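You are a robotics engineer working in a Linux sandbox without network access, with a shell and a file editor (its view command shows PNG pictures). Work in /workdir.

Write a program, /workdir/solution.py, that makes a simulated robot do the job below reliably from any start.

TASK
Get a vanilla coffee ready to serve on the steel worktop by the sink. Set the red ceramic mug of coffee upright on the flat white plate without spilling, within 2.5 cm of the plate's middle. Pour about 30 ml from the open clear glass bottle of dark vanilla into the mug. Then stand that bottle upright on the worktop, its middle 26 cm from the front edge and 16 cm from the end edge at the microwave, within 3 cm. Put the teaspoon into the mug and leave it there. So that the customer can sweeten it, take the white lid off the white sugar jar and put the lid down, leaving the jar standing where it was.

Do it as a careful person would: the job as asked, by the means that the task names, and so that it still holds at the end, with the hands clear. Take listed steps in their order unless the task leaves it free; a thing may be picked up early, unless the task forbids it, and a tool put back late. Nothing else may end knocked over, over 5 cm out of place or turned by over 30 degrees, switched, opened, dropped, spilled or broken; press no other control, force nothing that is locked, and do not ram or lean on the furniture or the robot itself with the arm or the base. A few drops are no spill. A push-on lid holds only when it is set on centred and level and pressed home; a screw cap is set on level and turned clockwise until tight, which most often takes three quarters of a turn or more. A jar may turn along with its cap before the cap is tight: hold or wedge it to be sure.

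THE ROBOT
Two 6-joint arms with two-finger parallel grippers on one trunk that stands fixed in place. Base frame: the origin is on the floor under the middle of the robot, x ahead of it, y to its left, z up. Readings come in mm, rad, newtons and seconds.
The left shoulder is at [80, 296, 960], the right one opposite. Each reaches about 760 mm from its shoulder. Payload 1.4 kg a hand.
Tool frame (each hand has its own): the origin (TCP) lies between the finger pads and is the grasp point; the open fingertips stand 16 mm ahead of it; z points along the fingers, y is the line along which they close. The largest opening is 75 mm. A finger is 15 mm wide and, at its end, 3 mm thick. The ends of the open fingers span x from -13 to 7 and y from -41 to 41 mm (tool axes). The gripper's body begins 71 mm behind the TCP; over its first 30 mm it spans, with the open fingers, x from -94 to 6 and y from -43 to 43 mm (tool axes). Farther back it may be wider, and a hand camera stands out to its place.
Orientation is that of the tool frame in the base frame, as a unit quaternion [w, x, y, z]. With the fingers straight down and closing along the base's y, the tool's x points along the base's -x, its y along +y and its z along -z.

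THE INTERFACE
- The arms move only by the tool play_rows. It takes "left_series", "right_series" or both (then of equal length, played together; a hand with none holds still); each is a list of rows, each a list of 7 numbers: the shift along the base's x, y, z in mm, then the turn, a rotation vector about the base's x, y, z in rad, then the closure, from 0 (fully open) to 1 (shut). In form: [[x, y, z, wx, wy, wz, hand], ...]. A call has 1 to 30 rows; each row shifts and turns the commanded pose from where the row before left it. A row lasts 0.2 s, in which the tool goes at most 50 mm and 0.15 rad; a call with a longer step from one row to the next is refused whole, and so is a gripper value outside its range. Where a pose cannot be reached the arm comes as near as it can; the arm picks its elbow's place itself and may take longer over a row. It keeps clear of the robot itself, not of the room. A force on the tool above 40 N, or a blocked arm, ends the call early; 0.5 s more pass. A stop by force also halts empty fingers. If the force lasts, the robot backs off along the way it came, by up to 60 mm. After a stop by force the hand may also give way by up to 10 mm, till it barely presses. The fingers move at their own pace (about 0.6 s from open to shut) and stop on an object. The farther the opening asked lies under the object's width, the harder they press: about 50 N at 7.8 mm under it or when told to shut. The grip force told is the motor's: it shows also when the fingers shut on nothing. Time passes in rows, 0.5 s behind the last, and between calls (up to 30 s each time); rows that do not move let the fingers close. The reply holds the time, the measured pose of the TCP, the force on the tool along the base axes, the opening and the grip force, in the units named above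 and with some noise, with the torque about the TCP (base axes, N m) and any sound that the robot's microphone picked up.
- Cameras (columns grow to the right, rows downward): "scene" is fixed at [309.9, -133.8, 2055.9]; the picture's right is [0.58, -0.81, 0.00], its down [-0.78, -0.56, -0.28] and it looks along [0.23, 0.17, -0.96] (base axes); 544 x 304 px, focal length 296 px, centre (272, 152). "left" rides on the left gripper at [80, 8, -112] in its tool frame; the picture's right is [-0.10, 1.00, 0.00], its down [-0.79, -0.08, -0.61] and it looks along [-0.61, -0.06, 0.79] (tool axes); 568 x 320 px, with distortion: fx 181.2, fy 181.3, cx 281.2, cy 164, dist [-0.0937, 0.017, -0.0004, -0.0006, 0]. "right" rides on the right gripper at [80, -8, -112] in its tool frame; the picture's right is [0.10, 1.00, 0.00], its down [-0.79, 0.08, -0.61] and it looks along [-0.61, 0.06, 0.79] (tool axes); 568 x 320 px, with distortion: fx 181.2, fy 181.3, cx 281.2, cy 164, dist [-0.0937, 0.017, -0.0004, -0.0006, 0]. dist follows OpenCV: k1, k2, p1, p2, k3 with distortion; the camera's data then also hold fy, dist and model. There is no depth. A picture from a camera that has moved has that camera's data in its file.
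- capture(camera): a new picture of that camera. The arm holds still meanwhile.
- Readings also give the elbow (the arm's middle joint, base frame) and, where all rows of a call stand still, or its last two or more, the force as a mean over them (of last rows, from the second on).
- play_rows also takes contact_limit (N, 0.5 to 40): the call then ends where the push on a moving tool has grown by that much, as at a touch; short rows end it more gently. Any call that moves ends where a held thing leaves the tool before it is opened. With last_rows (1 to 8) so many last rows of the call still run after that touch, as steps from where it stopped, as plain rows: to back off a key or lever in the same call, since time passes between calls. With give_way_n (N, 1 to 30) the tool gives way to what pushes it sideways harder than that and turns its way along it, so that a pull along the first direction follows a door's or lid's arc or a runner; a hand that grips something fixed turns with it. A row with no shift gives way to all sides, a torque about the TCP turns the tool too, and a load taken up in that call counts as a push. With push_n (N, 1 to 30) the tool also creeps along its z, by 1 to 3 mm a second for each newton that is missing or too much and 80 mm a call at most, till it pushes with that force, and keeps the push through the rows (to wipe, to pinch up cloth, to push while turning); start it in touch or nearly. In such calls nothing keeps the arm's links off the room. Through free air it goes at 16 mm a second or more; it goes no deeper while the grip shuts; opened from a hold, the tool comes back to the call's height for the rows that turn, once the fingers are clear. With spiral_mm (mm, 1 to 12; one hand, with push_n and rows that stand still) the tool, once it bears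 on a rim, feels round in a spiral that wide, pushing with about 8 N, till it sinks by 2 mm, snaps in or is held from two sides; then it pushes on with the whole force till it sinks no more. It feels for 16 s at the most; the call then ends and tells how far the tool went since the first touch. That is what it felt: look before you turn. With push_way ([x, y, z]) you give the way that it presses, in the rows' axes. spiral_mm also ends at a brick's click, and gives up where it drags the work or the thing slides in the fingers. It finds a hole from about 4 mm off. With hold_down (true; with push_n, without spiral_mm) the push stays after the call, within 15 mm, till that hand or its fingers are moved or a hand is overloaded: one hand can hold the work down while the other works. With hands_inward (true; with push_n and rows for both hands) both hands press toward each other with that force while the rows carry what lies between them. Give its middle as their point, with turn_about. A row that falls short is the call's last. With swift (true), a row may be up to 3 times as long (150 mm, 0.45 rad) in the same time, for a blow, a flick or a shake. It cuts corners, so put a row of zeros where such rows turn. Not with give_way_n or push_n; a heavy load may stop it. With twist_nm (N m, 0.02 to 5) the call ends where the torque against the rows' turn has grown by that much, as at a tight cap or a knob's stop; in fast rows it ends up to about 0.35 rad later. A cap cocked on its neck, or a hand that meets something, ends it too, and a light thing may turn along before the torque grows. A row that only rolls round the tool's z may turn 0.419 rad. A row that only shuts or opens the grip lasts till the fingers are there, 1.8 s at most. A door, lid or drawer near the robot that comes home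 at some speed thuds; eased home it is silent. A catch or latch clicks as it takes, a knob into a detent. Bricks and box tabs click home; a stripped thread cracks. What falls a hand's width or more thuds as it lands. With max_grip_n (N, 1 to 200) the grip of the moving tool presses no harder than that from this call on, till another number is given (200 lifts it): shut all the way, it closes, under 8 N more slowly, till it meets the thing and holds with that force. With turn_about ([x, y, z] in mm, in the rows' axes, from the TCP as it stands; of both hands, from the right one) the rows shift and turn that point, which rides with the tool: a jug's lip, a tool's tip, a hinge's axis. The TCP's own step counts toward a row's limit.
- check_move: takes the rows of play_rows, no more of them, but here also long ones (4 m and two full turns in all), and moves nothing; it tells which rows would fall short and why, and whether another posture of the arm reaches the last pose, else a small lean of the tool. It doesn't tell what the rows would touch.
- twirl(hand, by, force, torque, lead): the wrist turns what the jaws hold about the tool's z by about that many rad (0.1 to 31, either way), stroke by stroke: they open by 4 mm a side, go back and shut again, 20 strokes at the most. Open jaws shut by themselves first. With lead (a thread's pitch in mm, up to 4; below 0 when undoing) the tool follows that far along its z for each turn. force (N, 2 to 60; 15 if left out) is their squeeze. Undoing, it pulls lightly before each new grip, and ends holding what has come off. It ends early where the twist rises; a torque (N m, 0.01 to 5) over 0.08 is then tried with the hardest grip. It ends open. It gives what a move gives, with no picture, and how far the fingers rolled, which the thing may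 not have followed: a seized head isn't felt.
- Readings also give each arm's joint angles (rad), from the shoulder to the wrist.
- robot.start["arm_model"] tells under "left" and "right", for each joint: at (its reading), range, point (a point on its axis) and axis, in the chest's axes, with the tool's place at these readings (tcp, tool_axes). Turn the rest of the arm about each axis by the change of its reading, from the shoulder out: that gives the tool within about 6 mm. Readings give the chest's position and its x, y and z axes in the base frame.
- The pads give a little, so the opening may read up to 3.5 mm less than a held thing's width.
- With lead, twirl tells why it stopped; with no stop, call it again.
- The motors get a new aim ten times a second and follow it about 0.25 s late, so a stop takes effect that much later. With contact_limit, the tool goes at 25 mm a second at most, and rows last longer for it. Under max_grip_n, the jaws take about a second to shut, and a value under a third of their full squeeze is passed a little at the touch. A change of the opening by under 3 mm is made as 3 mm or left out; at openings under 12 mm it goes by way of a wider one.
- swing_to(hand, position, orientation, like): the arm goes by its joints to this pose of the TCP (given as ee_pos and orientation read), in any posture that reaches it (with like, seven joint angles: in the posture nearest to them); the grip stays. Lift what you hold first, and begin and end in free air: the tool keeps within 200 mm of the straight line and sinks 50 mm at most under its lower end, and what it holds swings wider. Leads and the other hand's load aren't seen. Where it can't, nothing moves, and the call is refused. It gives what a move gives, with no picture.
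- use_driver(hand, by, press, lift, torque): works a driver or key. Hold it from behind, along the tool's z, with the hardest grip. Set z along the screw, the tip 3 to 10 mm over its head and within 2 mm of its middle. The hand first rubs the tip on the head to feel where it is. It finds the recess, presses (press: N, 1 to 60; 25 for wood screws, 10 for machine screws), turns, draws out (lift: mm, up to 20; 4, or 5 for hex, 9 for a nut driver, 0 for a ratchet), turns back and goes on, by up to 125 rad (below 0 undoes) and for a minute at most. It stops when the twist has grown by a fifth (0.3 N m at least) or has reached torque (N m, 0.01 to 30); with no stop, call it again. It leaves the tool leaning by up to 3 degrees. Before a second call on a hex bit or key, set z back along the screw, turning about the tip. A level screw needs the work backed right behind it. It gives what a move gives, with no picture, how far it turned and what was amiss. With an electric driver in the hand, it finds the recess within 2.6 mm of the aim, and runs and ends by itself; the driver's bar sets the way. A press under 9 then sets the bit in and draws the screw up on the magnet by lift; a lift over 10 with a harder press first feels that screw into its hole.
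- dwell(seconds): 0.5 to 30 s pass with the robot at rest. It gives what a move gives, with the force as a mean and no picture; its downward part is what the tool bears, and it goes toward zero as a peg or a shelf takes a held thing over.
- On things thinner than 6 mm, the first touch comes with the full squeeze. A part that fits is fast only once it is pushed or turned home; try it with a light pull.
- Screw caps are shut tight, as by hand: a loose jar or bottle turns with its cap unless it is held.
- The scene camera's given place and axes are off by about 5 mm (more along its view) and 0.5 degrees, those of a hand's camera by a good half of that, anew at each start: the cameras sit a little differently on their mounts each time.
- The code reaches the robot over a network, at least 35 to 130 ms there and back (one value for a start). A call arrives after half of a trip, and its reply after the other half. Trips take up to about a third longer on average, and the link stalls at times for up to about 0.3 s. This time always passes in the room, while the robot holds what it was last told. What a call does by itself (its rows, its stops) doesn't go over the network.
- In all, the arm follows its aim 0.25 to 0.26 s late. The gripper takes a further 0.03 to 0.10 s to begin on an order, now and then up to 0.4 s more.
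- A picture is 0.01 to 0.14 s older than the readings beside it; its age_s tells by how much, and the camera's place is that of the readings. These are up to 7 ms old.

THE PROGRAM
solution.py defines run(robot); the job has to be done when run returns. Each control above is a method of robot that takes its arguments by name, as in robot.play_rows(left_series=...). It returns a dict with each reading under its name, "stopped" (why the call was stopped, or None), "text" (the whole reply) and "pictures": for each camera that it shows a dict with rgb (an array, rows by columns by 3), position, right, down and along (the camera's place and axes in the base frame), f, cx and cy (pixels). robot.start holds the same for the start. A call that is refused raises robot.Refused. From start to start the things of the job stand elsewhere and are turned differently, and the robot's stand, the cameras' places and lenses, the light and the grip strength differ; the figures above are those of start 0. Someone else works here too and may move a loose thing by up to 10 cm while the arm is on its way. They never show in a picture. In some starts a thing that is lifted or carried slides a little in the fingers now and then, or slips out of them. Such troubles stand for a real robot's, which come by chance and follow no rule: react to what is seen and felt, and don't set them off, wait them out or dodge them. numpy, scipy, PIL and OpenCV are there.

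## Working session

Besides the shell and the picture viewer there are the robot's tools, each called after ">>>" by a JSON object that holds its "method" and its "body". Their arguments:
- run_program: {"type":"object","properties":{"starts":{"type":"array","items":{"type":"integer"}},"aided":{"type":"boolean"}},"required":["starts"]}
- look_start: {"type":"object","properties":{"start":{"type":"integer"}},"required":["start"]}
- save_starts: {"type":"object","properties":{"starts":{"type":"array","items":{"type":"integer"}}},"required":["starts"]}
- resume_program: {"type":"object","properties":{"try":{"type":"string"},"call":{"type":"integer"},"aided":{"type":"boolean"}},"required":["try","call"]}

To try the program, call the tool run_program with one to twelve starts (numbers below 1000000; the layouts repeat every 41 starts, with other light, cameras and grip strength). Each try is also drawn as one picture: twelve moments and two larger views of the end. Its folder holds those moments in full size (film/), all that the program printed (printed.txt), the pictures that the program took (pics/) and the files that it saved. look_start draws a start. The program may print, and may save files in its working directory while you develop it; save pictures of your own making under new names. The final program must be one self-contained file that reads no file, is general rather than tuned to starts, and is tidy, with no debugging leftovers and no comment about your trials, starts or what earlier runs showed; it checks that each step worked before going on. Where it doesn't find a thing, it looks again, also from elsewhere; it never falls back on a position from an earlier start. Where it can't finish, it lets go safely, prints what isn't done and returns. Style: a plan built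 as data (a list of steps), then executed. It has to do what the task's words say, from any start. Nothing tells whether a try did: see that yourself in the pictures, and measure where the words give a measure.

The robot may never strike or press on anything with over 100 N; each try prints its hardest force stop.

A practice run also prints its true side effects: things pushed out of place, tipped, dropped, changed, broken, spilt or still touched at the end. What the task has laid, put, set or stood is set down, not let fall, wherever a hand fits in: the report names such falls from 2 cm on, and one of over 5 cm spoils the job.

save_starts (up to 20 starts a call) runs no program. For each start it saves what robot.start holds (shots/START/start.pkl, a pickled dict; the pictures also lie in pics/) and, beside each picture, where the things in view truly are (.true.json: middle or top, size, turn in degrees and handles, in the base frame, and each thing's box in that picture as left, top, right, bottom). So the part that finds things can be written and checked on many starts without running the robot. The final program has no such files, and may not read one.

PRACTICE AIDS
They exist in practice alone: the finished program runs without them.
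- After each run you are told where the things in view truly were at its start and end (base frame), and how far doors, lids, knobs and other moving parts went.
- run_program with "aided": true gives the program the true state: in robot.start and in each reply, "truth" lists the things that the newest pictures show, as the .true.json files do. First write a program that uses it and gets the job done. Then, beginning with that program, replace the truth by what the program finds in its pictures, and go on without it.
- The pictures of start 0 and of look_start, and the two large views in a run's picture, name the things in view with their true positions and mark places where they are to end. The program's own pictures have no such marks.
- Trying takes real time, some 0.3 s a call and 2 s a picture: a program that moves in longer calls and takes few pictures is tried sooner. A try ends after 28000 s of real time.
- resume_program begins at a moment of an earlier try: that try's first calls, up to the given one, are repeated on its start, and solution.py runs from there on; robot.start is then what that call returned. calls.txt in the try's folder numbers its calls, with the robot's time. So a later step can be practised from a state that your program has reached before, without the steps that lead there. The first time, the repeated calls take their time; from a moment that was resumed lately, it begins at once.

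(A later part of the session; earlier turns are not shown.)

```bash
cd /workdir && bash build.sh && wc -l src/*.py solution.py && awk 'length>110 {print FILENAME": "FNR}' src/*.py; cat build.sh; ls
```

```text
   189 src/a_geo.py
   196 src/b_arm.py
   394 src/c_see.py
   320 src/d_world.py
   513 src/e_plan.py
   495 src/f_job.py
    48 src/z_dev.py
  2155 solution.py
  4310 total
src/z_dev.py: 10
src/z_dev.py: 26
src/z_dev.py: 33
cd /workdir; cat src/[a-y]_*.py src/z_dev.py > solution.py; python -c "import solution"
build.sh
crop.py
dbg.py
dbg2.py
dbg3.py
dbg4.py
dv.py
e1.py
e2.py
e3.py
ed.py
ev.py
fit1.py
fit2.py
fit3.py
geo.py
k_.py
kin.py
lay.py
loc.py
mont.py
off.py
offall.sh
old
ov.py
pics
pv.py
rl.py
runs
shots
showlog.py
sl.py
solution.py
src
src_b026
src_b028
src_ctx7_begin
src_ctx8_begin
src_ctx9_begin
start0
t0.py
t1.py
t10.py
t11.py
t12.py
t13.py
t14.py
t15.py
t16.py
t17.py
t18.py
t19.py
t2.py
t20.py
t21.py
t22.py
t23.py
t24.py
t25.py
t26.py
t27.py
t28.py
t29.py
t2b.py
t3.py
t30.py
t31.py
t32.py
t33.py
t34.py
t35.py
t36.py
t37.py
t38.py
t39.py
t4.py
t40.py
t41.py
t42.py
t43.py
t44.py
t45.py
t46.py
t47.py
t48.py
t49.py
t5.py
t50.py
t51.py
t52.py
t53.py
t54.py
t55.py
t56.py
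t57.py
t58.py
t59.py
t6.py
t60.py
t61.py
t62.py
t63.py
t64.py
t65.py
t66.py
t67.py
t68.py
t69.py
t7.py
t70.py
t71.py
t72.py
t73.py
t74.py
t75.py
t76.py
t8.py
t9.py
tr.py
util.py
v
vp.py
walls.pkl
walls2.pkl
x1.py
x2.py
```

```bash
cd /workdir && cat src/f_job.py
```

```text
# ---------------------------------------------------------------- handling things

VIEWPOINTS = ((10, 0, 62, 83, -35, 38), (-35, 8, 60, 83, 20, -25))
OTHER_VIEWPOINTS = ((-5, 22, 85, 80, -25, 25), (-25, 25, 88, 80, 10, -10))


class Hands:
    """Finds, takes, carries and sets down things with either arm."""

    def __init__(self, robot):
        self.arms = both_arms(robot, dict(robot.start))
        self.world = World(robot, self.arms)
        self.jar = "jar"            # the sugar jar's name: "open jar" once its lid is off
        self.lost = set()           # what has left the fingers without being set down
        self.in_place = set()       # what has been seen at its goal and not been taken since
        self.sure = False           # whether all has gone as planned since the last survey
        self.wall = None            # how the held bottle last looked from its hand
        self.first_places = {}      # where each thing stood when it was first touched

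    def in_sight(self, name):
        return name in self.world.things and self.world.things[name].seen

    def place_of(self, name):
        if not self.in_sight(name):
            raise Trouble(f"the {name} is not in sight")
        return self.world.things[name].pose

    def sought(self):
        held = {arm.held for arm in self.arms.values()}
        return ({"plate", "mug", "bottle", "spoon", self.jar} | self.lost) - held

    def missing(self):
        return sorted(name for name in self.sought() if not self.in_sight(name))

    def knows_places(self):
        """After any trouble the places count as unknown, as soon as the hands are free to look."""
        busy = any(arm.held for arm in self.arms.values())
        return not self.missing() and (self.sure or busy)

    def survey(self):
        """Looks over the worktop from several viewpoints, and from more if something is missing."""
        world = self.world
        if world.things:
            self.clear_hands()
        else:
            for arm in self.arms.values():
                rise = straight(arm.pose, shift(z=1110 - arm.pose[2, 3]) @ arm.pose, 5)[1:]
                arm.follow(np.vstack([solve_joints(arm.side, rise)[0], mirrored(arm.side, HOME)]))
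        world.views = [world.take(camera) for camera in world.cameras]
        for viewpoints in (VIEWPOINTS, OTHER_VIEWPOINTS):
            for arm in self.arms.values():
                for joints in viewpoints:
                    arm.follow(mirrored(arm.side, joints))
                    world.views.append(world.take(arm.side))
                arm.follow(mirrored(arm.side, HOME))
            world.find_all(self.sought() | BYSTANDERS)
            self.check_lid()
            self.sure = not self.missing()
            if self.sure:
                return
        raise Trouble("not found: " + ", ".join(self.missing()))

    def proceed(self, arm, way, pace, toward):
        """Follows joints; on the way toward a thing it stops to see that this is still in place."""
        places = origin(tool_pose(arm.side, way))
        marks = (165, 130, 95) if arm.held == "mug" else (170, 80)      # the plate's rim is among them
        stops = [np.argmax(norm(places - places[-1], axis=1) < left) for left in marks if toward]
        for part in filter(len, np.split(way, stops)):
            arm.follow(part, pace)
            self.steady(arm, 5 if arm.grasp and (part[-1] == way[-1]).all() else 10)
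            if toward and self.world.look("scene" if arm.held else arm.side, toward):
                raise Trouble("something has been moved")

    def travel(self, arm, joints, toward=None):
        way = free_route(Space(self.world, arm, max(arm.opening, arm.gap), arm.load), joints)
        self.proceed(arm, way, 0.5 if arm.held else 0.85, toward)

    def carry(self, arm, tool, toward=None):
        """Goes to a tool pose with the held thing low and upright."""
        if not arm.pull or arm.held_pose[2, 3] < TOP + 12:
            self.lift(arm)
        tools = level_route(Space(self.world, arm, arm.opening, arm.load), tool)
        self.proceed(arm, solve_joints(arm.side, tools)[0], 0.35, toward)

    def feel(self, arm):
        if arm.held and not arm.feels_thing():
            raise Trouble(f"the {arm.held} has left the fingers")

    def steady(self, arm, within):
        """Lets the hand come to rest; what it holds has to be there still, and to hang free."""
        self.feel(arm)
        arm.settle(within)
        if arm.held and arm.held_pose[2, 3] < TOP + 70 and arm.pose[2, 3] > arm.wanted[2, 3] + within + 1:
            arm.relax()
            self.note_slide(arm, arm.held_pose[2, 3] - TOP)
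        if arm.held == "mug":
            self.note_slide(arm, -self.world.held_step(arm)[2], 9)

    def note_slide(self, arm, slide, most=8):
        """Allows for how far the held thing has slid down; more than a little calls for a new plan."""
        if abs(slide) > most:
            arm.grasp = arm.grasp.moved(shift(z=slide))
            raise Trouble(f"the {arm.held} has slid in the fingers")

    def close_on(self, name, choice):
        """Brings the chosen hand to a thing and shuts it; tells the thing's pose as the hand saw it."""
        merit, arm, grasp = choice
        if not possible(merit):
            raise Trouble(f"no hand can take the {name}")
        arm.gap = grasp.opening
        self.travel(arm, solve_joints(arm.side, self.place_of(name) @ grasp.standoff)[0], name)
        pose = self.world.close_up(self.world.things[name], self.world.latest(arm.side))
        self.first_places.setdefault(name, self.place_of(name))
        arm.grasp = grasp
        _, halfway, there = pose @ straight(grasp.standoff, grasp.tool, 3)
        arm.shift_to(halfway, 0.3)
        arm.settle(3)
        if name == "spoon":
            arm.touch_down(there)
        else:
            arm.shift_to(there, 0.25)
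            arm.settle(3)
        arm.grip(0)
        if not arm.feels_thing():
            arm.relax()     # fingers that press on something may stick before they are shut
        if not arm.feels_thing():
            raise Trouble(f"the fingers have missed the {name}")
        return pose

    def pick(self, name, choice):
        self.close_on(name, choice)
        choice.arm.held = self.world.things.pop(name).name
        self.lost.discard(name)
        self.in_place.discard(name)
        if name == "bottle":
            self.wall = self.world.held_wall(choice.arm)
        self.lift(choice.arm)
        return choice.arm

    def lift(self, arm):
        """Takes the weight of the held thing and raises it a little."""
        arm.pull = SHAPES[arm.held].weight
        arm.shift_to(arm.held_pose @ arm.grasp.lifted, 0.25)
        self.steady(arm, 8)

    def holding(self, name, use, anew=False):
        """Gets a thing into a hand so that it is fit for a use, if need be by way of a handier place."""
        world, use = self.world, cache(use)
        for arm in self.arms.values():
            if arm.held == name:
                if not anew and possible(np.ravel(use(arm, arm.grasp))[0]):
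                    return arm
                self.put_aside(arm, use)
        self.clear_hands()
        for relays_left in (2, 1, 0):
            pose, choice = self.place_of(name), choose(world, name, use)
            if choice.merit >= 5 or "jar" in name or not relays_left:
                break
            merit, spot = relay(world, name, pose, takings(world, name), use)
            if not possible(merit) or merit < choice.merit + 5:
                break
            self.set_down(self.pick(name, choose(world, name, partial(reach, world, name, spot))), spot)
            self.review()
        if name == "spoon" and not possible(choice.merit):
            self.drag_spoon()
            raise Trouble("the spoon had to be drawn into the open")
        return self.pick(name, choice)

    def drag_spoon(self):
        choice, step = plan_drag(self.world)
        self.world.put("spoon", step @ self.close_on("spoon", choice))
        choice.arm.shift_to(step @ choice.arm.wanted, 0.2)

    def stand(self, name, goal, toward=None):
        """Stands a thing at a goal, turned as is handiest."""
        arm = self.holding(name, lambda *how: standings(self.world, name, goal, *how)[0].max(1))
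        merits, poses = standings(self.world, name, goal, arm, arm.grasp)
        self.set_down(arm, poses[merits[0].argmax()], toward)

    def lower(self, arm, goal, toward=None):
        """Carries the held thing to a pose and lowers it until it stands."""
        if arm.held == "spoon" and arm.held_pose[2, 2] < 0.9:       # it hangs, and has to be turned level
            self.travel(arm, solve_joints(arm.side, goal @ arm.grasp.lifted)[0])
        else:
            self.carry(arm, goal @ arm.grasp.lifted, toward)
        if arm.held == "mug":
            arm.grasp = arm.grasp.moved(shift(*-self.world.held_step(arm)))
        arm.touch_down(goal @ arm.grasp.tool)

    def set_down(self, arm, goal, toward=None):
        self.lower(arm, goal, toward)
        self.let_go(arm, goal)

    def place_aside(self, arm, use=lambda arm, grasp: COMFORT):
        """A place close by where the held thing can be taken anew for a use; None if there is none."""
        merit, spot = relay(self.world, arm.held, arm.held_pose, [(UNSPUN, arm, arm.grasp)], use)
        return spot if possible(merit) else None

    def put_aside(self, arm, *use):
        spot = self.place_aside(arm, *use)
        if spot is None:
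            raise Trouble(f"there is no place for the {arm.held}")
        self.set_down(arm, spot)
        self.review()

    def let_go(self, arm, pose):
        """Opens the fingers and backs away; what was held is taken to be at the pose."""
        arm.relax()
        if arm.held:
            self.world.put(arm.held, pose)
        arm.held = None
        arm.grip(arm.grasp.opening)
        away, arm.grasp = arm.held_pose @ arm.grasp.standoff, None
        arm.shift_to(away, 0.3)

    def landing(self, arm):
        """Where to look first for a thing that has left this hand."""
        pose = arm.held_pose
        if arm.held == "spoon" and apart(pose, self.world.things["mug"].pose) < 35:
            return pose
        return shift(*origin(pose)[:2], TOP) @ turn(2, bearing(*pose[:2, 0]))

    def park(self):
        """Takes the empty hands off whatever they are at, and out of the way."""
        for arm in self.arms.values():
            if arm.grasp and not (arm.held and arm.feels_thing()):
                self.lost |= {arm.held} - {None}
                self.let_go(arm, self.landing(arm))
        for arm in self.arms.values():
            if not arm.held and np.abs(arm.joints - mirrored(arm.side, HOME)).max() > 12:
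                arm.gap = WIDEST
                self.travel(arm, mirrored(arm.side, HOME))

    def review(self):
        """Gets the empty hands out of the way and looks at everything."""
        self.park()
        self.world.look()
        self.check_lid()

    def check_lid(self):
        """A lid that is lost may still be on the jar."""
        if "lid" in self.lost and self.jar in self.world.things:
            self.jar = self.world.identify(self.jar, ("jar", "open jar"))
            if self.jar == "jar":
                self.lost.remove("lid")
                self.world.things.pop("lid", None)

    def clear_hands(self):
        self.park()
        for arm in self.arms.values():
            if arm.held:
                self.put_aside(arm)


# ---------------------------------------------------------------- the job

VANILLA = 30.0                  # ml
DRIP, FLOW = 4.0, 5.0           # ml that leave the bottle at each dip, and for each further degree
BOTTLE_GOAL = (260, -160)       # from the worktop's corner


class Job(Hands):
    """The steps of the job, each with the test that tells whether it is done."""

    def __init__(self, robot):
        super().__init__(robot)
        self.poured = 0.0
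        self.dry_tilt = 79.0    # up to this tilt nothing is expected to leave the bottle
        self.eyes = []          # from where the coffee has been watched

    def stands_at(self, name, goal, within):
        """Whether a thing is at its goal; once it has been seen there, it takes more to doubt it."""
        if not self.in_sight(name) or name in self.lost:
            return False
        if miss_of(name, self.place_of(name), goal) > within + 10 * (name in self.in_place):
            return False
        self.in_place.add(name)
        return True

    def set_mug(self):
        self.stand("mug", shift(*origin(self.place_of("plate"))[:2], TOP + PLATE_FLOOR), "plate")

    def mug_is_set(self):
        return self.in_sight("plate") and self.stands_at("mug", self.place_of("plate"), 21)

    def pour(self):
        """Takes the bottle to the mug, and the other hand to where its camera sees the coffee."""
        world, mug = self.world, self.place_of("mug")

        def planner():
            watching = {arm: lookouts(world, arm, self.eyes) for arm in self.arms.values()}
            return cache(partial(plan_pour, world, watching))

        def use(arm, grasp):
            onward = reach(world, "bottle", self.bottle_goal(), arm, grasp).max()
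            return plan(arm, grasp).merit - 4 * (not possible(onward))
        plan = planner()
        arm = self.holding("bottle", use, anew=True)
        if self.place_of("mug") is not mug:
            plan = planner()
        watcher, (merit, tools, lookout) = arm.other, plan(arm, arm.grasp)
        if not possible(merit):
            raise Trouble("there is no way to pour while the other hand watches")
        self.carry(arm, tools(0), "mug")
        grasped, self.wall = self.wall, world.held_wall(arm)
        self.note_slide(arm, slide_between(grasped, self.wall, 30, 76, 50), 5)
        self.travel(watcher, lookout, "mug")
        self.eyes.append(origin(watcher.pose @ watcher.mount))
        watched = world.close_up(world.things["mug"], world.latest(watcher.side))
        self.dose(arm, tools, lambda: coffee_depths(world.take(watcher.side), watched))

    def check_bottle(self, arm):
        """Looks whether the bottle has slid, by the parts of it that pouring does not change."""
        wall = self.world.held_wall(arm)
        slide = max(slide_between(self.wall, wall, *band, 25) for band in ((-4, 16), (54, 80)))
        self.note_slide(arm, slide, 4)

    def dose(self, arm, tools, depths):
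        """Tips the bottle a little farther each time, and measures what has come out.

        Under the bottle the coffee lies in shadow and is stirred up: there it only shows that
        something has landed. How much that was is read with the bottle drawn away.
        """
        before, earlier, tilt = depths(), self.poured, self.dry_tilt
        self.gauge(earlier + coffee_gain(before, before))
        while not self.is_poured():
            so_far, flowing = self.poured, self.poured > earlier + 3
            step = np.clip((VANILLA - DRIP - so_far) / FLOW, *((0.5, 2.25) if flowing else (1, 3)))
            try:
                arm.slide(tools(np.linspace(0, tilt - 7, 12)), 0.6)
                shaded = None if flowing else depths()
                while tilt < TILTS[-1]:
                    tilt += step
                    arm.settle(8)
                    arm.slide(tools(np.array([tilt])), 0.7)
                    arm.slide(tools(np.array([tilt - 7])), 1.0)
                    self.feel(arm)
                    if flowing or not coffee_gain(shaded, depths()) < 2:
                        break
            finally:
                arm.slide(tools(np.linspace(tilt - 7, 0, 16)), 0.6)
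                self.gauge(earlier + coffee_gain(before, depths()))
            gained = self.poured > so_far + 2.5
            if gained:
                self.dry_tilt = tilt - 9
            self.check_bottle(arm)
            if not self.is_poured() and (flowing and not gained or tilt >= TILTS[-1]):
                raise Trouble("nothing more arrives in the mug; the bottle may have turned in the fingers")

    def gauge(self, poured):
        if np.isnan(poured):
            raise Trouble("the coffee's level does not show")
        self.poured = max(self.poured, poured)

    def is_poured(self):
        return self.poured > VANILLA - 4

    def bottle_goal(self):
        return shift(*(self.world.corner + BOTTLE_GOAL), TOP)

    def stand_bottle(self):
        self.stand("bottle", self.bottle_goal())

    def bottle_stands(self):
        return self.in_sight("bottle") and self.stands_at("bottle", self.bottle_goal(), 18)

    def dip_spoon(self):
        world = self.world
        self.place_of("mug")
        if self.in_sight("spoon"):
            world.bare_mug = world.take("scene")
        arm = self.holding("spoon", lambda arm, grasp: dippings(world, arm, grasp)[0].max())
        merits, spoons = dippings(world, arm, arm.grasp)
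        spoon = spoons[merits.argmax()]
        self.travel(arm, solve_joints(arm.side, shift(z=RIM_CLEARANCE) @ spoon @ arm.grasp.tool)[0], "mug")
        arm.touch_down(spoon @ arm.grasp.tool)
        self.feel(arm)
        if arm.held_pose[2, 3] > spoon[2, 3] + 35:
            raise Trouble("the spoon has not gone into the mug")
        self.let_go(arm, spoon)

    def spoon_is_in(self):
        return self.world.spoon_is_in()

    def open_jar(self):
        """One hand holds the jar down, where both can get at it, and the other takes the lid off."""
        world = self.world
        self.clear_hands()
        stood = self.place_of("jar")
        place, hold, pull = plan_opening(world, stood)
        holder, puller, carried = hold.arm, pull.arm, apart(place, stood) > 1
        self.close_on("jar", hold)
        if carried:
            holder.held = world.things.pop("jar").name
            world.kept_free = holder.balls()
            self.lower(holder, place)
            holder.relax()
            self.note_slide(holder, holder.held_pose[2, 3] - TOP - 4)
            holder.held = None
            world.put("jar", place, True)
        self.clear_lid(holder)
        self.pull_lid(holder, puller, self.close_on("jar", pull))
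        puller.held, puller.grasp = "lid", puller.grasp.moved(shift(z=-LID_SEAT))
        del world.things["jar"]
        holder.held = self.jar = "open jar"
        if carried:
            holder.relax()
        else:
            self.let_go(holder, place)

    def clear_lid(self, holder):
        """Grips the jar less deeply for as long as the fingers' upper edges are caught on its lid."""
        for _ in range(3):
            if holder.opening > WAIST:
                holder.grip(WIDEST)
                holder.shift_to(shift(*-5 * holder.pose[:2, 2]) @ holder.wanted, 0.25)
                holder.settle(3)
                holder.grip(0)
        if not holder.feels_thing():
            raise Trouble("the fingers have missed the jar")

    def pull_lid(self, holder, puller, jar):
        """Pulls at the lid, harder and harder, and lifts it clear of the jar."""
        def spread():
            return puller.pose[2, 3] - holder.pose[2, 3]
        shut = spread()
        self.lost.add("lid")        # until it is felt in the fingers, clear of the jar
        for force, arm in product((6, 9, 12, 15, 18), (holder, puller)):
            arm.bear(force if arm is puller else -force)
            if "heard: pop" in arm.readings["text"] or spread() > shut + 12:
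                break
        puller.pull = SHAPES["lid"].weight
        puller.slide(jar @ puller.grasp.lifted, 0.3)
        puller.settle(10)
        if spread() < shut + 25 or not puller.feels_thing():
            raise Trouble("the lid has not come off in the fingers")
        self.lost.remove("lid")

    def jar_is_open(self):
        return self.jar == "open jar"

    def lay_lid(self):
        arm = self.holding("lid", lambda arm, grasp: COMFORT)
        if arm.other.held and self.place_aside(arm) is None:
            self.return_jar()
            self.review()
        self.put_aside(arm)

    def lid_lies(self):
        return "lid" in self.world.things and "lid" not in self.lost

    def return_jar(self):
        place = self.first_places["jar"]
        self.world.kept_free = NO_BALLS
        self.set_down(self.holding(self.jar, partial(reach, self.world, self.jar, place)), place)

    def jar_is_back(self):
        return "jar" not in self.first_places or self.stands_at(self.jar, self.first_places["jar"], 20)


Step = namedtuple("Step", "words do is_done")
PLAN = [
    Step("find the things", Job.survey, Job.knows_places),
    Step("set the mug on the plate", Job.set_mug, Job.mug_is_set),
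    Step("pour 30 ml of vanilla into the mug", Job.pour, Job.is_poured),
    Step("stand the bottle in its place", Job.stand_bottle, Job.bottle_stands),
    Step("put the teaspoon into the mug", Job.dip_spoon, Job.spoon_is_in),
    Step("take the lid off the sugar jar", Job.open_jar, Job.jar_is_open),
    Step("put the lid down", Job.lay_lid, Job.lid_lies),
    Step("leave the jar where it was", Job.return_jar, Job.jar_is_back),
]
TRIES = 14


def attempt(robot, job, words, action):
    try:
        action(job)
    except (Trouble, robot.Refused) as trouble:
        job.sure = False
        print(f"Trouble ({words}): {trouble}")


def run(robot):
    """Works on the first step that is not done, looks at the outcome, and so on to the end."""
    job, tries = Job(robot), Counter()
    while step := next((step for step in PLAN if tries[step] < TRIES and not step.is_done(job)), None):
        tries[step] += 1
        attempt(robot, job, step.words, step.do)
        if step is not PLAN[0]:
            attempt(robot, job, "look at the outcome", Job.review)
    attempt(robot, job, "let go", Job.clear_hands)
    undone = [step.words for step in PLAN[1:] if not step.is_done(job)]
    print("Not done: " + "; ".join(undone) if undone else "All is done.")
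```

```bash
cd /workdir && cat src/e_plan.py
```

```text
# ---------------------------------------------------------------- keeping clear

COMFORT, TIGHT = 25.0, 6.0      # clearance that is ample, and the least that is accepted
NO_WAY = -1000.0                # the merit of what cannot be done
HOME = (25, -35, 90, 82, -20, 12)       # the left arm's joints when it is out of the way


def mirrored(side, joints):
    """The left arm's joints, for either arm."""
    sign = SIDES[side]
    return np.array(joints, float) * (sign, 1, 1, 1, sign, sign)


def fittings(corner):
    """Boxes around the room's fittings as (low corner, high corner); the first is the worktop."""
    front, end = corner
    far = 3000
    return np.array([((front - 5, -far, 0), (far, far, TOP)),
                     ((front + 80, -far, 0), (far, end - 775, TOP + 6)),            # sink's rim
                     ((front + 300, end - 1120, 0), (far, end - 980, TOP + 380)),   # tap
                     ((front, -far, 0), (far, end - 1350, TOP + 300)),              # beyond the sink
                     ((front - 40, end + 15, 0), (far, far, TOP + 15)),             # trolley
                     ((front + 135, end + 90, 0), (far, far, TOP + 230)),           # microwave
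                     ((front + 590, -far, 0), (far, far, far)),                     # wall
                     ((-far, -far, 0), (140, far, 905)),                            # robot's stand
                     ((-far, -40, 0), (0, 40, far))], np.float32)                   # its mast


def box_gap(points, box):
    outside = [np.maximum(low - values, values - high) for values, low, high in zip(points, *box)]
    return np.sqrt(sum(np.maximum(gap, 0) ** 2 for gap in outside)) + np.minimum(np.max(outside, 0), 0)


def post_gap(points, post):
    x, y, top, radius = post
    beside, above = np.sqrt((points[0] - x) ** 2 + (points[1] - y) ** 2) - radius, points[2] - top
    return np.where((beside > 0) & (above > 0), np.sqrt(beside ** 2 + above ** 2), np.maximum(beside, above))


def ball_gaps(balls, others):
    """For each set of balls, its least distance from the other balls."""
    gaps = cdist(balls[..., :3].reshape(-1, 3), others[:, :3]) - others[:, 3]
    return (gaps.min(1).reshape(balls.shape[:-1]) - balls[..., 3]).min(-1)


def sight_gaps(eyes, targets, balls):
    """For each eye, by how much the balls miss its lines of sight to the targets."""
    lines = targets - eyes[:, None]
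    lengths = norm(lines, axis=-1, keepdims=True)
    toward = balls[..., :3] - eyes[:, None]
    along = (lines / lengths) @ toward.swapaxes(-1, -2)
    nearest = np.clip(along, 0, lengths)
    squares = (toward ** 2).sum(-1)[:, None] - 2 * nearest * along + nearest ** 2
    return (np.sqrt(np.maximum(squares, 0)) - balls[..., None, :, 3]).min((1, 2), initial=1e3)


def posts_of(world, skip):
    """Upright cylinders around all things but the named one."""
    posts = [placed(thing.pose, thing.shape.posts()) for thing in world.things.values() if thing.name != skip]
    if "mug" in world.things:
        posts.append(placed(world.things["mug"].pose, HANDLE_POSTS))
    return np.vstack(posts).astype(np.float32)


class Space:
    """The room that one arm has with this opening and load.

    In planning a thing's handling, skip names it: it does not count, and an idle arm is at home.
    """

    def __init__(self, world, arm, opening, load=NO_BALLS, skip=None):
        self.world, self.arm, self.opening, self.load = world, arm, opening, load
        self.boxes, self.posts = fittings(world.corner), posts_of(world, skip)
        other = arm.other
        idle = skip and other.held in (None, skip)
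        self.others = arm_balls(other.side, mirrored(other.side, HOME), WIDEST) if idle else other.balls()

    def gaps(self, joints, touching=True):
        """The clearance at each set of joints; fingers and load may be touching the worktop."""
        balls = arm_balls(self.arm.side, joints, self.opening, self.load)
        *points, radii = np.moveaxis(balls, -1, 0).astype(np.float32)
        over = 2 * (box_gap(points, self.boxes[0]) - radii)
        if touching:
            over = over[:, len(finger_balls(0)):balls.shape[1] - len(self.load)]
        gaps = np.full_like(radii, 1e3)
        for box in self.boxes[1:]:
            gaps = np.minimum(gaps, box_gap(points, box))
        for post in self.posts:
            gaps = np.minimum(gaps, post_gap(points, post))
        return np.min([(gaps - radii).min(1), over.min(1), ball_gaps(balls, self.others)], axis=0)

    def comfort(self, poses):
        """For tool poses, the lesser of clearance and room in the joints."""
        joints, room = solve_joints(self.arm.side, poses, self.arm.offsets)
        comfort = np.where(room > 0.3, np.minimum(TIGHT + 2 * room, COMFORT), NO_WAY)
        within = np.flatnonzero(comfort > 0)
        for start in range(0, len(within), 400):
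            part = within[start:start + 400]
            comfort[part] = np.minimum(comfort[part], self.gaps(joints[part]))
        return comfort

    def merit(self, ways, least=TIGHT):
        """How good each row of tool poses is: its least comfort, less a toll for a bent wrist."""
        joints, room = solve_joints(self.arm.side, ways, self.arm.offsets)
        comfort = np.where((room > 0.3).all(-1), COMFORT, NO_WAY)
        for index in range(ways.shape[-3]):
            alive = comfort >= least
            comfort[alive] = np.minimum(comfort[alive], self.comfort(ways[alive][:, index]))
        toll = np.abs(joints[..., 4:]).mean(-2) @ (0.04, 0.01)
        return np.where(comfort >= least, comfort - toll, NO_WAY)


def route(start, goal, nodes, scale, clearance, wanted, dislike):
    """The best way from start to goal through some of the nodes, as closely spaced states."""
    least = np.clip(clearance(np.array([start, goal])).min(), -20, TIGHT) - 2

    def leg(first, second):
        return np.linspace(first, second, int(norm((second - first) * scale) / 12) + 3)[1:]

    def toll(gaps):
        return 1 + 8 * np.maximum(1 - gaps / wanted, 0) ** 2

    def cheapest(nodes, neighbours):
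        """The nodes of the cheapest way from the first to the last; legs are tested as they come up."""
        lengths = cdist(nodes * scale, nodes * scale)
        near = lengths <= np.sort(lengths, axis=0)[min(neighbours, len(nodes) - 1)]
        plain = (near | near.T) * (lengths * (1 + np.add.outer(dislike(nodes), dislike(nodes)) / 2) + 20)
        tolls, tested = toll(np.maximum(clearance(nodes), 0)) / 2, set()
        costs = plain * np.add.outer(tolls, tolls)
        for _ in range(400):
            before, way = dijkstra(csr_array(costs), indices=0, return_predecessors=True)[1], [len(nodes) - 1]
            while way[0] > 0:
                way.insert(0, before[way[0]])
            if way[0] < 0:
                break
            untested = set(zip(way, way[1:])) - tested
            if not untested:
                return nodes[way]
            tested |= untested
            for pair in untested:
                gaps = clearance(leg(*nodes[list(pair)])[:-1])
                costs[pair] = plain[pair] * toll(gaps).mean() * (gaps.min() > least)
        raise Trouble("no free way was found")

    if clearance(leg(start, goal)).min() > wanted:
        return leg(start, goal)
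    way = cheapest(np.vstack([start, nodes[clearance(nodes) > TIGHT + 4][:600], goal]), 20)
    way = cheapest(way, len(way))
    return np.vstack([leg(*pair) for pair in zip(way, way[1:])])


def scattered(start, goal, spread, count):
    """Random states around the way from start to goal."""
    random = np.random.default_rng(0)
    return (start + np.clip(random.uniform(-0.3, 1.3, (count, 1)), 0, 1) * (goal - start)
            + random.normal(size=(count, len(spread))) * spread * random.uniform(0.1, 1.3, (count, 1)))


def ways_out(tool):
    """Steps upward and backward from a tool's pose, which help a route out of a tight place."""
    back, up = combos((0, 30, 70, 120), (0, 25, 60, 110, 170))
    radial = bearing(*origin(tool)[:2])
    return np.vstack([columns(-back * cos(angle), -back * sin(angle), up)[1:]
                      for angle in (bearing(*tool[:2, 2]), radial)])


def free_route(space, goal):
    """Joints along a way for an arm that is free to turn its hand."""
    arm = space.arm
    exits = [solve_joints(arm.side, shift(*ways_out(tool).T) @ tool)[0]
             for tool in (arm.pose, tool_pose(arm.side, goal))]
    nodes = np.clip(np.vstack(exits + [scattered(arm.joints, goal, (15, 22, 22, 25, 20, 20), 900)]),
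                    LOWEST + arm.offsets + (2, 2, 8, 2, 2, 2), HIGHEST + arm.offsets - (2, 2, 15, 2, 2, 2))
    return route(arm.joints, goal, nodes, np.array([8, 7, 7, 4, 3, 2]),
                 partial(space.gaps, touching=False), 50, lambda joints: np.zeros(len(joints)))


def level_route(space, goal):
    """Tool poses along a low way on which the held thing stays upright, to a pose of the tool."""
    arm, radius = space.arm, SHAPES[space.arm.held].radius
    grasp = turn(2, -heading(arm.grasp.tool)) @ arm.grasp.tool
    ends = (arm.wanted, goal)
    first, last = (np.append(origin(tool @ inv(grasp)), heading(tool)) for tool in ends)
    floor = min(first[2], last[2])

    def tools(states):
        return shift(*states.T[:3]) @ turn(2, states.T[3]) @ grasp

    def clearance(states):
        """It counts as tight wherever the thing would not land on bare worktop if it slipped."""
        x, y = states.T[:2]
        bare = ball_gaps(columns(x, y, 0, radius)[:, None], space.posts * (1, 1, 0, 1))
        bare = bare * space.world.on_worktop(x, y, radius + 5)
        return np.minimum(space.comfort(tools(states)), np.maximum(bare, TIGHT + 4.5))

    nodes = np.vstack([state + columns(*ways_out(tool).T, 0) for state, tool in zip((first, last), ends)]
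                      + [scattered(first, last, (120, 120, 130, 25), 2000)])
    nodes[:, 2] = np.maximum(nodes[:, 2], floor)
    return tools(route(first, last, nodes, np.array([1, 1, 1, 2]), clearance, 22,
                       lambda states: (states[:, 2] - floor) / 50))


# ---------------------------------------------------------------- ways to hold the things

@dataclass(frozen=True, eq=False)
class Grasp:
    """How a hand takes a thing; the poses are the tool's, in the thing's frame."""
    tool: np.ndarray
    standoff: np.ndarray    # where the last look is taken and the straight approach begins
    lifted: np.ndarray      # where the thing is lifted to, and lowered from
    opening: float
    width: tuple            # the least and the most that the shut fingers may read
    cost: float
    all_round: bool = True  # whether it fits from any side

    def moved(self, pose):
        return replace(self, tool=pose @ self.tool, standoff=pose @ self.standoff, lifted=pose @ self.lifted)

    def way(self):
        return np.concatenate([straight(self.tool, self.standoff, 4), [self.lifted]])


def side_grasp(pitch, height, ahead, back, up, width, cost, opening=WIDEST, lift=22):
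    """Takes a round thing from its side, with its axis so far ahead of the TCP."""
    tool = shift(-ahead, 0, height) @ aimed(0, pitch)
    nod = max(0.55 * (height - 90) - pitch, 0)      # lets the camera see the thing down to its foot
    standoff = shift(-ahead - back - 1.3 * nod, 0, height + up) @ aimed(0, pitch + nod)
    return Grasp(tool, standoff, shift(-15 * (pitch < 15), 0, lift) @ tool, opening, width, cost)


def rim_grasp(pitch, depth, side, cost):
    """Pinches the mug's wall, one finger inside but well above the coffee."""
    chord = depth / np.tan(np.radians(pitch)) + 13 * sin(pitch)
    width = 39 - np.sqrt(35.5 ** 2 - chord ** 2 / 4)
    corner = shift(chord / 2 - 13 * sin(pitch), side * (39 - width / 2), MUG_RIM - depth)
    tool = corner @ aimed(0, pitch) @ shift(-7, 0, -16)
    return Grasp(tool, shift(-45, 0, 55) @ tool, shift(z=30) @ tool, width + 22, (1.5, width + 8), cost)


def handle_grasp(pitch, cost):
    """Pinches the upper bow of the mug's handle; the mug may sag, so it is carried higher."""
    tool = shift(63, 0, 63) @ aimed(180, pitch)
    return Grasp(tool, shift(50, 0, 25) @ tool, shift(z=40) @ tool, 50, (4, 22), cost, False)


def spoon_grasp(pitch, yaw, along, cost):
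    """Takes the spoon's handle with the fingertips on the worktop; at yaw 180 the bowl is behind."""
    tool = shift(-along) @ turn(2, yaw) @ shift(3 - 9 * (pitch > 75)) @ aimed(0, pitch) @ shift(-7, 0, -16)
    return Grasp(tool, shift(z=45) @ tool @ shift(z=-15), shift(z=28) @ tool, 30, (1.5, 15), cost, False)


HOLDING = side_grasp(18, 69, 5, 60, 8, (39, 63), 0)      # by the jar's waist
WAIST = 50.0        # fingers that stand wider than this on the jar are caught on its lid
POURING = [side_grasp(pitch, height, 0, back, up, (42, 54), cost + (up > 50))
           for pitch, height, cost in ((22, 65, 0), (28, 58, 1), (17, 75, 2), (13, 83, 4))
           for back, up in ((65, 12), (35, 105))]
AT_FULL_STRETCH = [side_grasp(pitch, height, ahead, 55, 5, (34, 54), 5 + ahead / 2)
                   for pitch, height in ((10, 89), (3, 105)) for ahead in (0, 8, 15, 21)]
BY_THE_NECK = [side_grasp(pitch, height, ahead, 50 * cos(pitch), 50 * sin(abs(pitch)), (18, 32), cost, 55)
               for pitch, height, ahead, cost in ((60, 153, 0, 3), (45, 150, 0, 3), (30, 148, 0, 4),
                                                  (10, 146, 3, 6), (-6, 143, 4, 8), (-6, 143, 12, 12))]
GRASPS = {
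    "mug": [rim_grasp(pitch, depth, side, cost) for side in (-1, 1)
            for pitch, depth, cost in ((50, 24, 0), (65, 24, 1), (35, 22, 2), (25, 20, 6))] +
           [handle_grasp(24, 18)],
    "bottle": POURING + AT_FULL_STRETCH + BY_THE_NECK,
    "spoon": [spoon_grasp(pitch, yaw, 85, cost) for yaw in (180, 0)
              for pitch, cost in ((90, 0), (80, 0), (70, 1), (55, 2), (42, 4))] +
             [spoon_grasp(70, 180, 100, 5), spoon_grasp(64, 180, 101, 6)],
    "jar": [HOLDING],
    "open jar": [HOLDING],
    "lid": [side_grasp(pitch, 19, 0, 66, 25, (58, 70), cost, lift=42)
            for pitch, cost in ((50, 0), (42, 1), (60, 1))],
}
DRAGS = [replace(spoon_grasp(pitch, yaw, along, cost), opening=1, width=(-1, 4))      # a fingertip on it
         for pitch in (80, 60, 42) for yaw in range(0, 360, 30) for along, cost in ((2, 0), (103, 12))]
SPINS = turn(2, np.arange(0, 360, 7.5))
SPUN = np.add.outer(range(len(SPINS)), range(len(SPINS))) % len(SPINS)      # two spins in a row
UNSPUN = np.where(np.arange(len(SPINS)), NO_WAY, COMFORT)       # merits that allow no spin


def load_balls(name, tool):
    """The balls of a held thing in the tool frame, given the tool's pose in the thing's."""
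    balls = SHAPES[name].balls()
    return placed(inv(tool), np.vstack([balls, HANDLE_BALLS]) if name == "mug" else balls)


# ---------------------------------------------------------------- choosing how to do it

Choice = namedtuple("Choice", "merit arm grasp")
Pouring = namedtuple("Pouring", "merit tools lookout")      # tools: the poses for given tilts
TILTS = np.array([0, 30, 55, 75, 90, 108])      # of the bottle, from upright to emptied
RISES = (0, 60, 120)                            # how much higher it may have to begin tipping
RIM_CLEARANCE = 112                             # the spoon's rise from the mug's floor to over its rim


def blend(first, second):
    """The merit of doing two things: mostly that of the worse one."""
    return 0.85 * np.minimum(first, second) + 0.15 * np.maximum(first, second)


def possible(merit):
    return merit > NO_WAY / 10


def reach(world, name, poses, arm, grasp, least=TIGHT):
    """How well a hand can take or leave a thing, at each of its poses and with each spin."""
    ways = poses[..., None, None, :, :] @ SPINS[:, None] @ grasp.way()
    return Space(world, arm, grasp.opening, skip=name).merit(ways, least)


def takings(world, name, least=TIGHT):
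    """The hands and grasps that can take a thing, with merits by spin; at need with less clearance."""
    found = []
    for arm, grasp in product(world.arms.values(), GRASPS[name]):
        merits = reach(world, name, world.things[name].pose, arm, grasp, least)
        merits = merits if grasp.all_round else np.minimum(merits, UNSPUN)
        if possible(merits.max()):
            found.append((merits, arm, grasp))
    return found if found or least < 0 else takings(world, name, least - 4)


def choose(world, name, use):
    """The best hand and grasp to take a thing; use tells their merit for what is to follow."""
    best = Choice(NO_WAY, None, None)
    for merits, arm, grasp in takings(world, name):
        merits = blend(merits, use(arm, grasp)) - grasp.cost
        if merits.max() > best.merit:
            best = Choice(merits.max(), arm, grasp.moved(SPINS[merits.argmax()]))
    return best


def miss_of(name, poses, goal):
    """How far poses leave a thing from a goal; the mug's middle counts with and without its handle."""
    return np.maximum(apart(poses, goal), apart(poses @ shift(19 * (name == "mug")), goal))


def standings(world, name, goal, arm, grasp):
    """The merits of poses at or near a goal, for each spin of the grasp, and those poses."""
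    x, y = combos(*[(-14, -7, 0, 7, 14)] * 2)
    poses = goal @ shift(x, y)[:, None] @ SPINS
    excess = miss_of(name, poses, goal) - miss_of(name, poses, goal).min()
    near = excess.min(1) < 7.5
    merits = reach(world, name, poses[near, 0], arm, grasp)[:, SPUN].swapaxes(0, 1)
    merits = np.where(excess[near] < 7.5, merits - 0.7 * excess[near], NO_WAY)
    return merits.reshape(len(SPINS), -1), poses[near].reshape(-1, 4, 4)


def free_spots(world, name, pose):
    """Poses on the worktop, the nearest first, and by spin a toll for how cramped a thing is there."""
    posts, margin = SHAPES[name].posts(), 8 if name == "spoon" else 20
    x, y = combos(np.arange(world.corner[0] + SHAPES[name].radius + margin + 7, 800, 30),
                  world.corner[1] - np.arange(0, 800, 30))
    spots = shift(x, y, TOP) @ turn(2, bearing(*pose[:2, 0]))
    spots = spots[np.argsort(apart(spots, pose))]
    own = placed(spots[:, None] @ SPINS, np.vstack([posts, HANDLE_POSTS]) if name == "mug" else posts)
    busy = np.vstack([world.kept_free] +
                     [arm.balls() for arm in world.arms.values() if arm.held not in (None, name)])
    taken = np.vstack([posts_of(world, name), busy[busy[:, 2] < TOP + 100]])
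    gaps = ball_gaps(own * (1, 1, 0, 1), taken * (1, 1, 0, 1))
    inside, well_inside = (world.on_worktop(own[..., 0], own[..., 1], own[..., 3] + least).all(-1)
                           for least in (margin, 35))
    tolls = np.where((gaps > 25) & inside, 3 * ~well_inside + np.maximum(45 - gaps, 0) / 10, -NO_WAY)
    some = np.flatnonzero(possible(-tolls).any(1))[:200 if name == "spoon" else 140]
    return spots[some], tolls[some]


def relay(world, name, pose, firsts, use):
    """Where best to set a thing down, after one of the first takings, so as to take it anew for a use."""
    spots, tolls = free_spots(world, name, pose)
    at_spots = cache(partial(reach, world, name, spots))

    def onward(use):
        best = np.full(tolls.shape, NO_WAY)
        for arm, grasp in product(world.arms.values(), GRASPS[name]):
            if possible(worth := np.max(use(arm, grasp))):
                merits = at_spots(arm, grasp)
                merits = merits.max(1, keepdims=True) if grasp.all_round else merits
                best = np.maximum(best, blend(merits, worth) - grasp.cost)
        return best - tolls

    there, direct = np.full(tolls.shape, NO_WAY), onward(use)
    for merits, arm, grasp in firsts:
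        there = np.maximum(there, blend(merits, at_spots(arm, grasp)[:, SPUN]).max(2) - grasp.cost)
    merits = blend(there, direct)
    if merits.max() < 5:        # it may go better by way of two places
        roundabout = onward(lambda *how: blend(at_spots(*how), direct).max())
        merits = np.maximum(merits, blend(there, roundabout) - 6)
    spot, spin = np.unravel_index(np.argmax(merits - apart(spots, pose)[:, None] / 100), merits.shape)
    return merits[spot, spin], spots[spot] @ SPINS[spin]


def pour_tools(mug, grasp, facing, side, rise, tilt):
    """Tool poses that tip the bottle over the mug toward a side of the hand, which keeps facing one way."""
    tipped = (turn(1, tilt) @ turn(2, side - heading(grasp.tool))
              @ shift(z=-SHAPES["bottle"].height) @ grasp.tool)
    back = np.interp(tilt, TILTS, (132, 62, 16, 13, 12, 10))
    up = np.interp(tilt, TILTS, (100, 105, 82, 66, 57, 52)) + rise * np.interp(tilt, (20, 55), (1, 0))
    way = facing - bearing(tipped[..., 0, 2], tipped[..., 1, 2])
    return shift(*origin(mug)) @ turn(2, way) @ shift(-back, 0, MUG_RIM + up) @ tipped


def lookouts(world, arm, tried):
    """Postures in which the arm's camera looks into the mug: merits, joints, eyes and targets."""
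    yaw, pitch, roll, across, down, distance = np.random.default_rng(0).uniform(
        (-110, -10, -118, -1.15, -0.55, 140), (110, 90, 118, 1.15, 0.55, 400), (120000, 6)).T
    cameras = aimed(yaw, pitch, roll) @ arm.mount
    rays = np.einsum("nij,nj->ni", cameras[:, :3, :3], columns(across, down, 1))
    rays /= norm(rays, axis=1, keepdims=True)
    mug = origin(world.things["mug"].pose)
    cameras[:, :3, 3] = mug + (0, 0, MUG_RIM) - distance[:, None] * rays
    steep = np.degrees(np.arctan2(45 - distance * rays[:, 2], 34 + distance * norm(rays[:, :2], axis=1)))
    merits = COMFORT - (distance - 140) / 18 - ((steep - 51) / 4) ** 2
    merits -= 8 * sum(norm(origin(cameras) - eye, axis=1) < 60 for eye in tried)
    joints, room = solve_joints(arm.side, cameras @ inv(arm.mount), arm.offsets)
    good = np.flatnonzero((steep > 41) & (steep < 60) & (room > 3))[:1500]
    good = good[Space(world, arm, WIDEST, skip="bottle").gaps(joints[good], touching=False) > 20]
    far_wall = np.array([(34, 0, 50), (28, 20, 50), (28, -20, 50), (35, 0, 70.0)])
    targets = placed(shift(*mug) @ turn(2, bearing(*rays[good, :2].T)), far_wall)
    hands = arm_balls(arm.side, joints[good], WIDEST)[:, :len(finger_balls(0)) + 12]
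    clear = sight_gaps(origin(cameras[good]), targets, hands) > 10
    return merits[good][clear], joints[good][clear], origin(cameras[good])[clear], targets[clear]


def plan_pour(world, watching, arm, grasp):
    """The best way to pour so that the stream misses the fingers and the other hand can watch."""
    best, watcher, mug = Pouring(NO_WAY, None, None), arm.other, world.things["mug"].pose
    views, postures, eyes, targets = watching[watcher]
    if grasp.tool[2, 3] > 90 or norm(grasp.tool[:2, 3]) > 9 or not len(views):
        return best
    ways = np.array(combos(np.arange(-100, 101, 10), (-76, -68, -58, -45, 45, 58, 68, 76), RISES))
    tools = pour_tools(mug, grasp, *ways[..., None], TILTS)
    space = Space(world, arm, 50, load_balls("bottle", grasp.tool), "bottle")
    merits = space.merit(tools) - ways[2] / 40 - np.maximum(np.abs(ways[1]) - 58, 0) / 3
    merits[merits < merits.reshape(-1, len(RISES)).max(1).repeat(len(RISES))] = NO_WAY
    for index in np.argsort(-merits):
        some = np.flatnonzero(blend(merits[index], views) > best.merit + 1)
        if not possible(merits[index]) or not len(some):
            break
        balls = arm_balls(arm.side, solve_joints(arm.side, tools[index])[0], 50, space.load)
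        sight = sight_gaps(eyes[some], targets[some], balls[2:].reshape(-1, 4))
        scores = np.where(sight > 6, views[some] - np.maximum(16 - sight, 0), NO_WAY)
        first = np.argsort(-scores)[:40]
        gaps = ball_gaps(arm_balls(watcher.side, postures[some[first]], WIDEST), balls.reshape(-1, 4))
        scores = np.where(gaps > 20, scores[first] - np.maximum(35 - gaps, 0) / 2, NO_WAY)
        scores = blend(merits[index], scores)
        if scores.max() > best.merit:
            best = Pouring(scores.max(), partial(pour_tools, mug, grasp, *ways[:, index]),
                           postures[some[first][scores.argmax()]])
    return best


def leaning(way, lean, spin):
    """The spoon's pose in the mug's frame, its tip on the floor and its handle leaning that way."""
    return (turn(2, way) @ shift(z=MUG_FLOOR + 44) @ turn(1, lean) @ turn(2, spin)
            @ shift(z=-44 / cos(lean)) @ turn(1, 90) @ shift(-22, 0, -10))


def dippings(world, arm, grasp):
    """The merits of putting the spoon into the mug in many poses, and those poses."""
    way, lean, spin = combos(np.arange(0, 360, 15), (8, 16, 24), np.arange(0, 360, 20))
    spoons = shift(*origin(world.things["mug"].pose)) @ leaning(way, lean, spin)
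    tools = spoons @ grasp.tool
    ways = np.stack([tools, shift(z=RIM_CLEARANCE / 2) @ tools, shift(z=RIM_CLEARANCE) @ tools,
                     spoons @ grasp.standoff], 1)
    return Space(world, arm, grasp.opening, skip="spoon").merit(ways), spoons


def plan_drag(world):
    """How a fingertip can draw the spoon to where a hand can take it: the choice, and the shift."""
    way, far = combos(np.arange(0, 360, 15), (45, 90, 140, 200))
    steps = shift(*np.multiply.outer((far * cos(way), far * sin(way)), np.linspace(0, 1, 9)))
    paths = steps @ world.things["spoon"].pose
    own = placed(paths, SHAPES["spoon"].posts()) * (1, 1, 0, 1)
    gaps = ball_gaps(own, posts_of(world, "spoon") * (1, 1, 0, 1))
    free = (gaps > np.minimum(gaps[:, :1], 5) - 1).all(1) & world.on_worktop(*own[:, -1].T[:2], 20).all(0)

    def merits(arm, grasp, ways):
        return Space(world, arm, grasp.opening, skip="spoon").merit(ways, 0) - grasp.cost
    worth = np.max([merits(arm, grasp, paths[:, -1:] @ grasp.way())
                    for arm, grasp in product(world.arms.values(), GRASPS["spoon"])], 0)
    best = Choice(NO_WAY, None, None), None
    for arm, grasp in product(world.arms.values(), DRAGS):
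        ways = np.concatenate([paths @ grasp.tool, paths[:, (0, -1)] @ grasp.standoff], 1)
        scores = np.where(free, (merits(arm, grasp, ways) + worth) / 2 - far / 30, NO_WAY)
        if scores.max() > best[0].merit:
            best = Choice(scores.max(), arm, grasp), steps[scores.argmax(), -1]
    return best


def plan_opening(world, jar):
    """Where one hand is to stand the jar and hold it, how it takes it, and how the other takes its lid."""
    places = np.concatenate([[jar], free_spots(world, "jar", jar)[0]])
    count = len(SPINS)
    best = (NO_WAY,)
    for holder, grasp in product(world.arms.values(), GRASPS["lid"]):
        puller, grasp = holder.other, grasp.moved(shift(z=LID_SEAT))
        holds = reach(world, "jar", places, holder, HOLDING)
        pulls = reach(world, "jar", places, puller, grasp)
        holds[1:] = blend(holds[1:], holds[0].max()) - apart(places[1:], jar)[:, None] / 50 - 10
        for across in count // 2 + np.arange(-2, 3):
            merits = blend(holds, np.roll(pulls, -across, 1)) - grasp.cost - (across - count // 2) ** 2
            place, spin = np.unravel_index(merits.argmax(), merits.shape)
            first = SPINS[holds[0].argmax() if place else spin]
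            if merits.max() > best[0]:
                best = (merits.max(), places[place] @ SPINS[spin] @ inv(first),
                        Choice(merits.max(), holder, HOLDING.moved(first)),
                        Choice(merits.max(), puller, grasp.moved(first @ SPINS[across])))
    if not possible(best[0]):
        raise Trouble("the two hands cannot meet at the jar")
    return best[1:]
```

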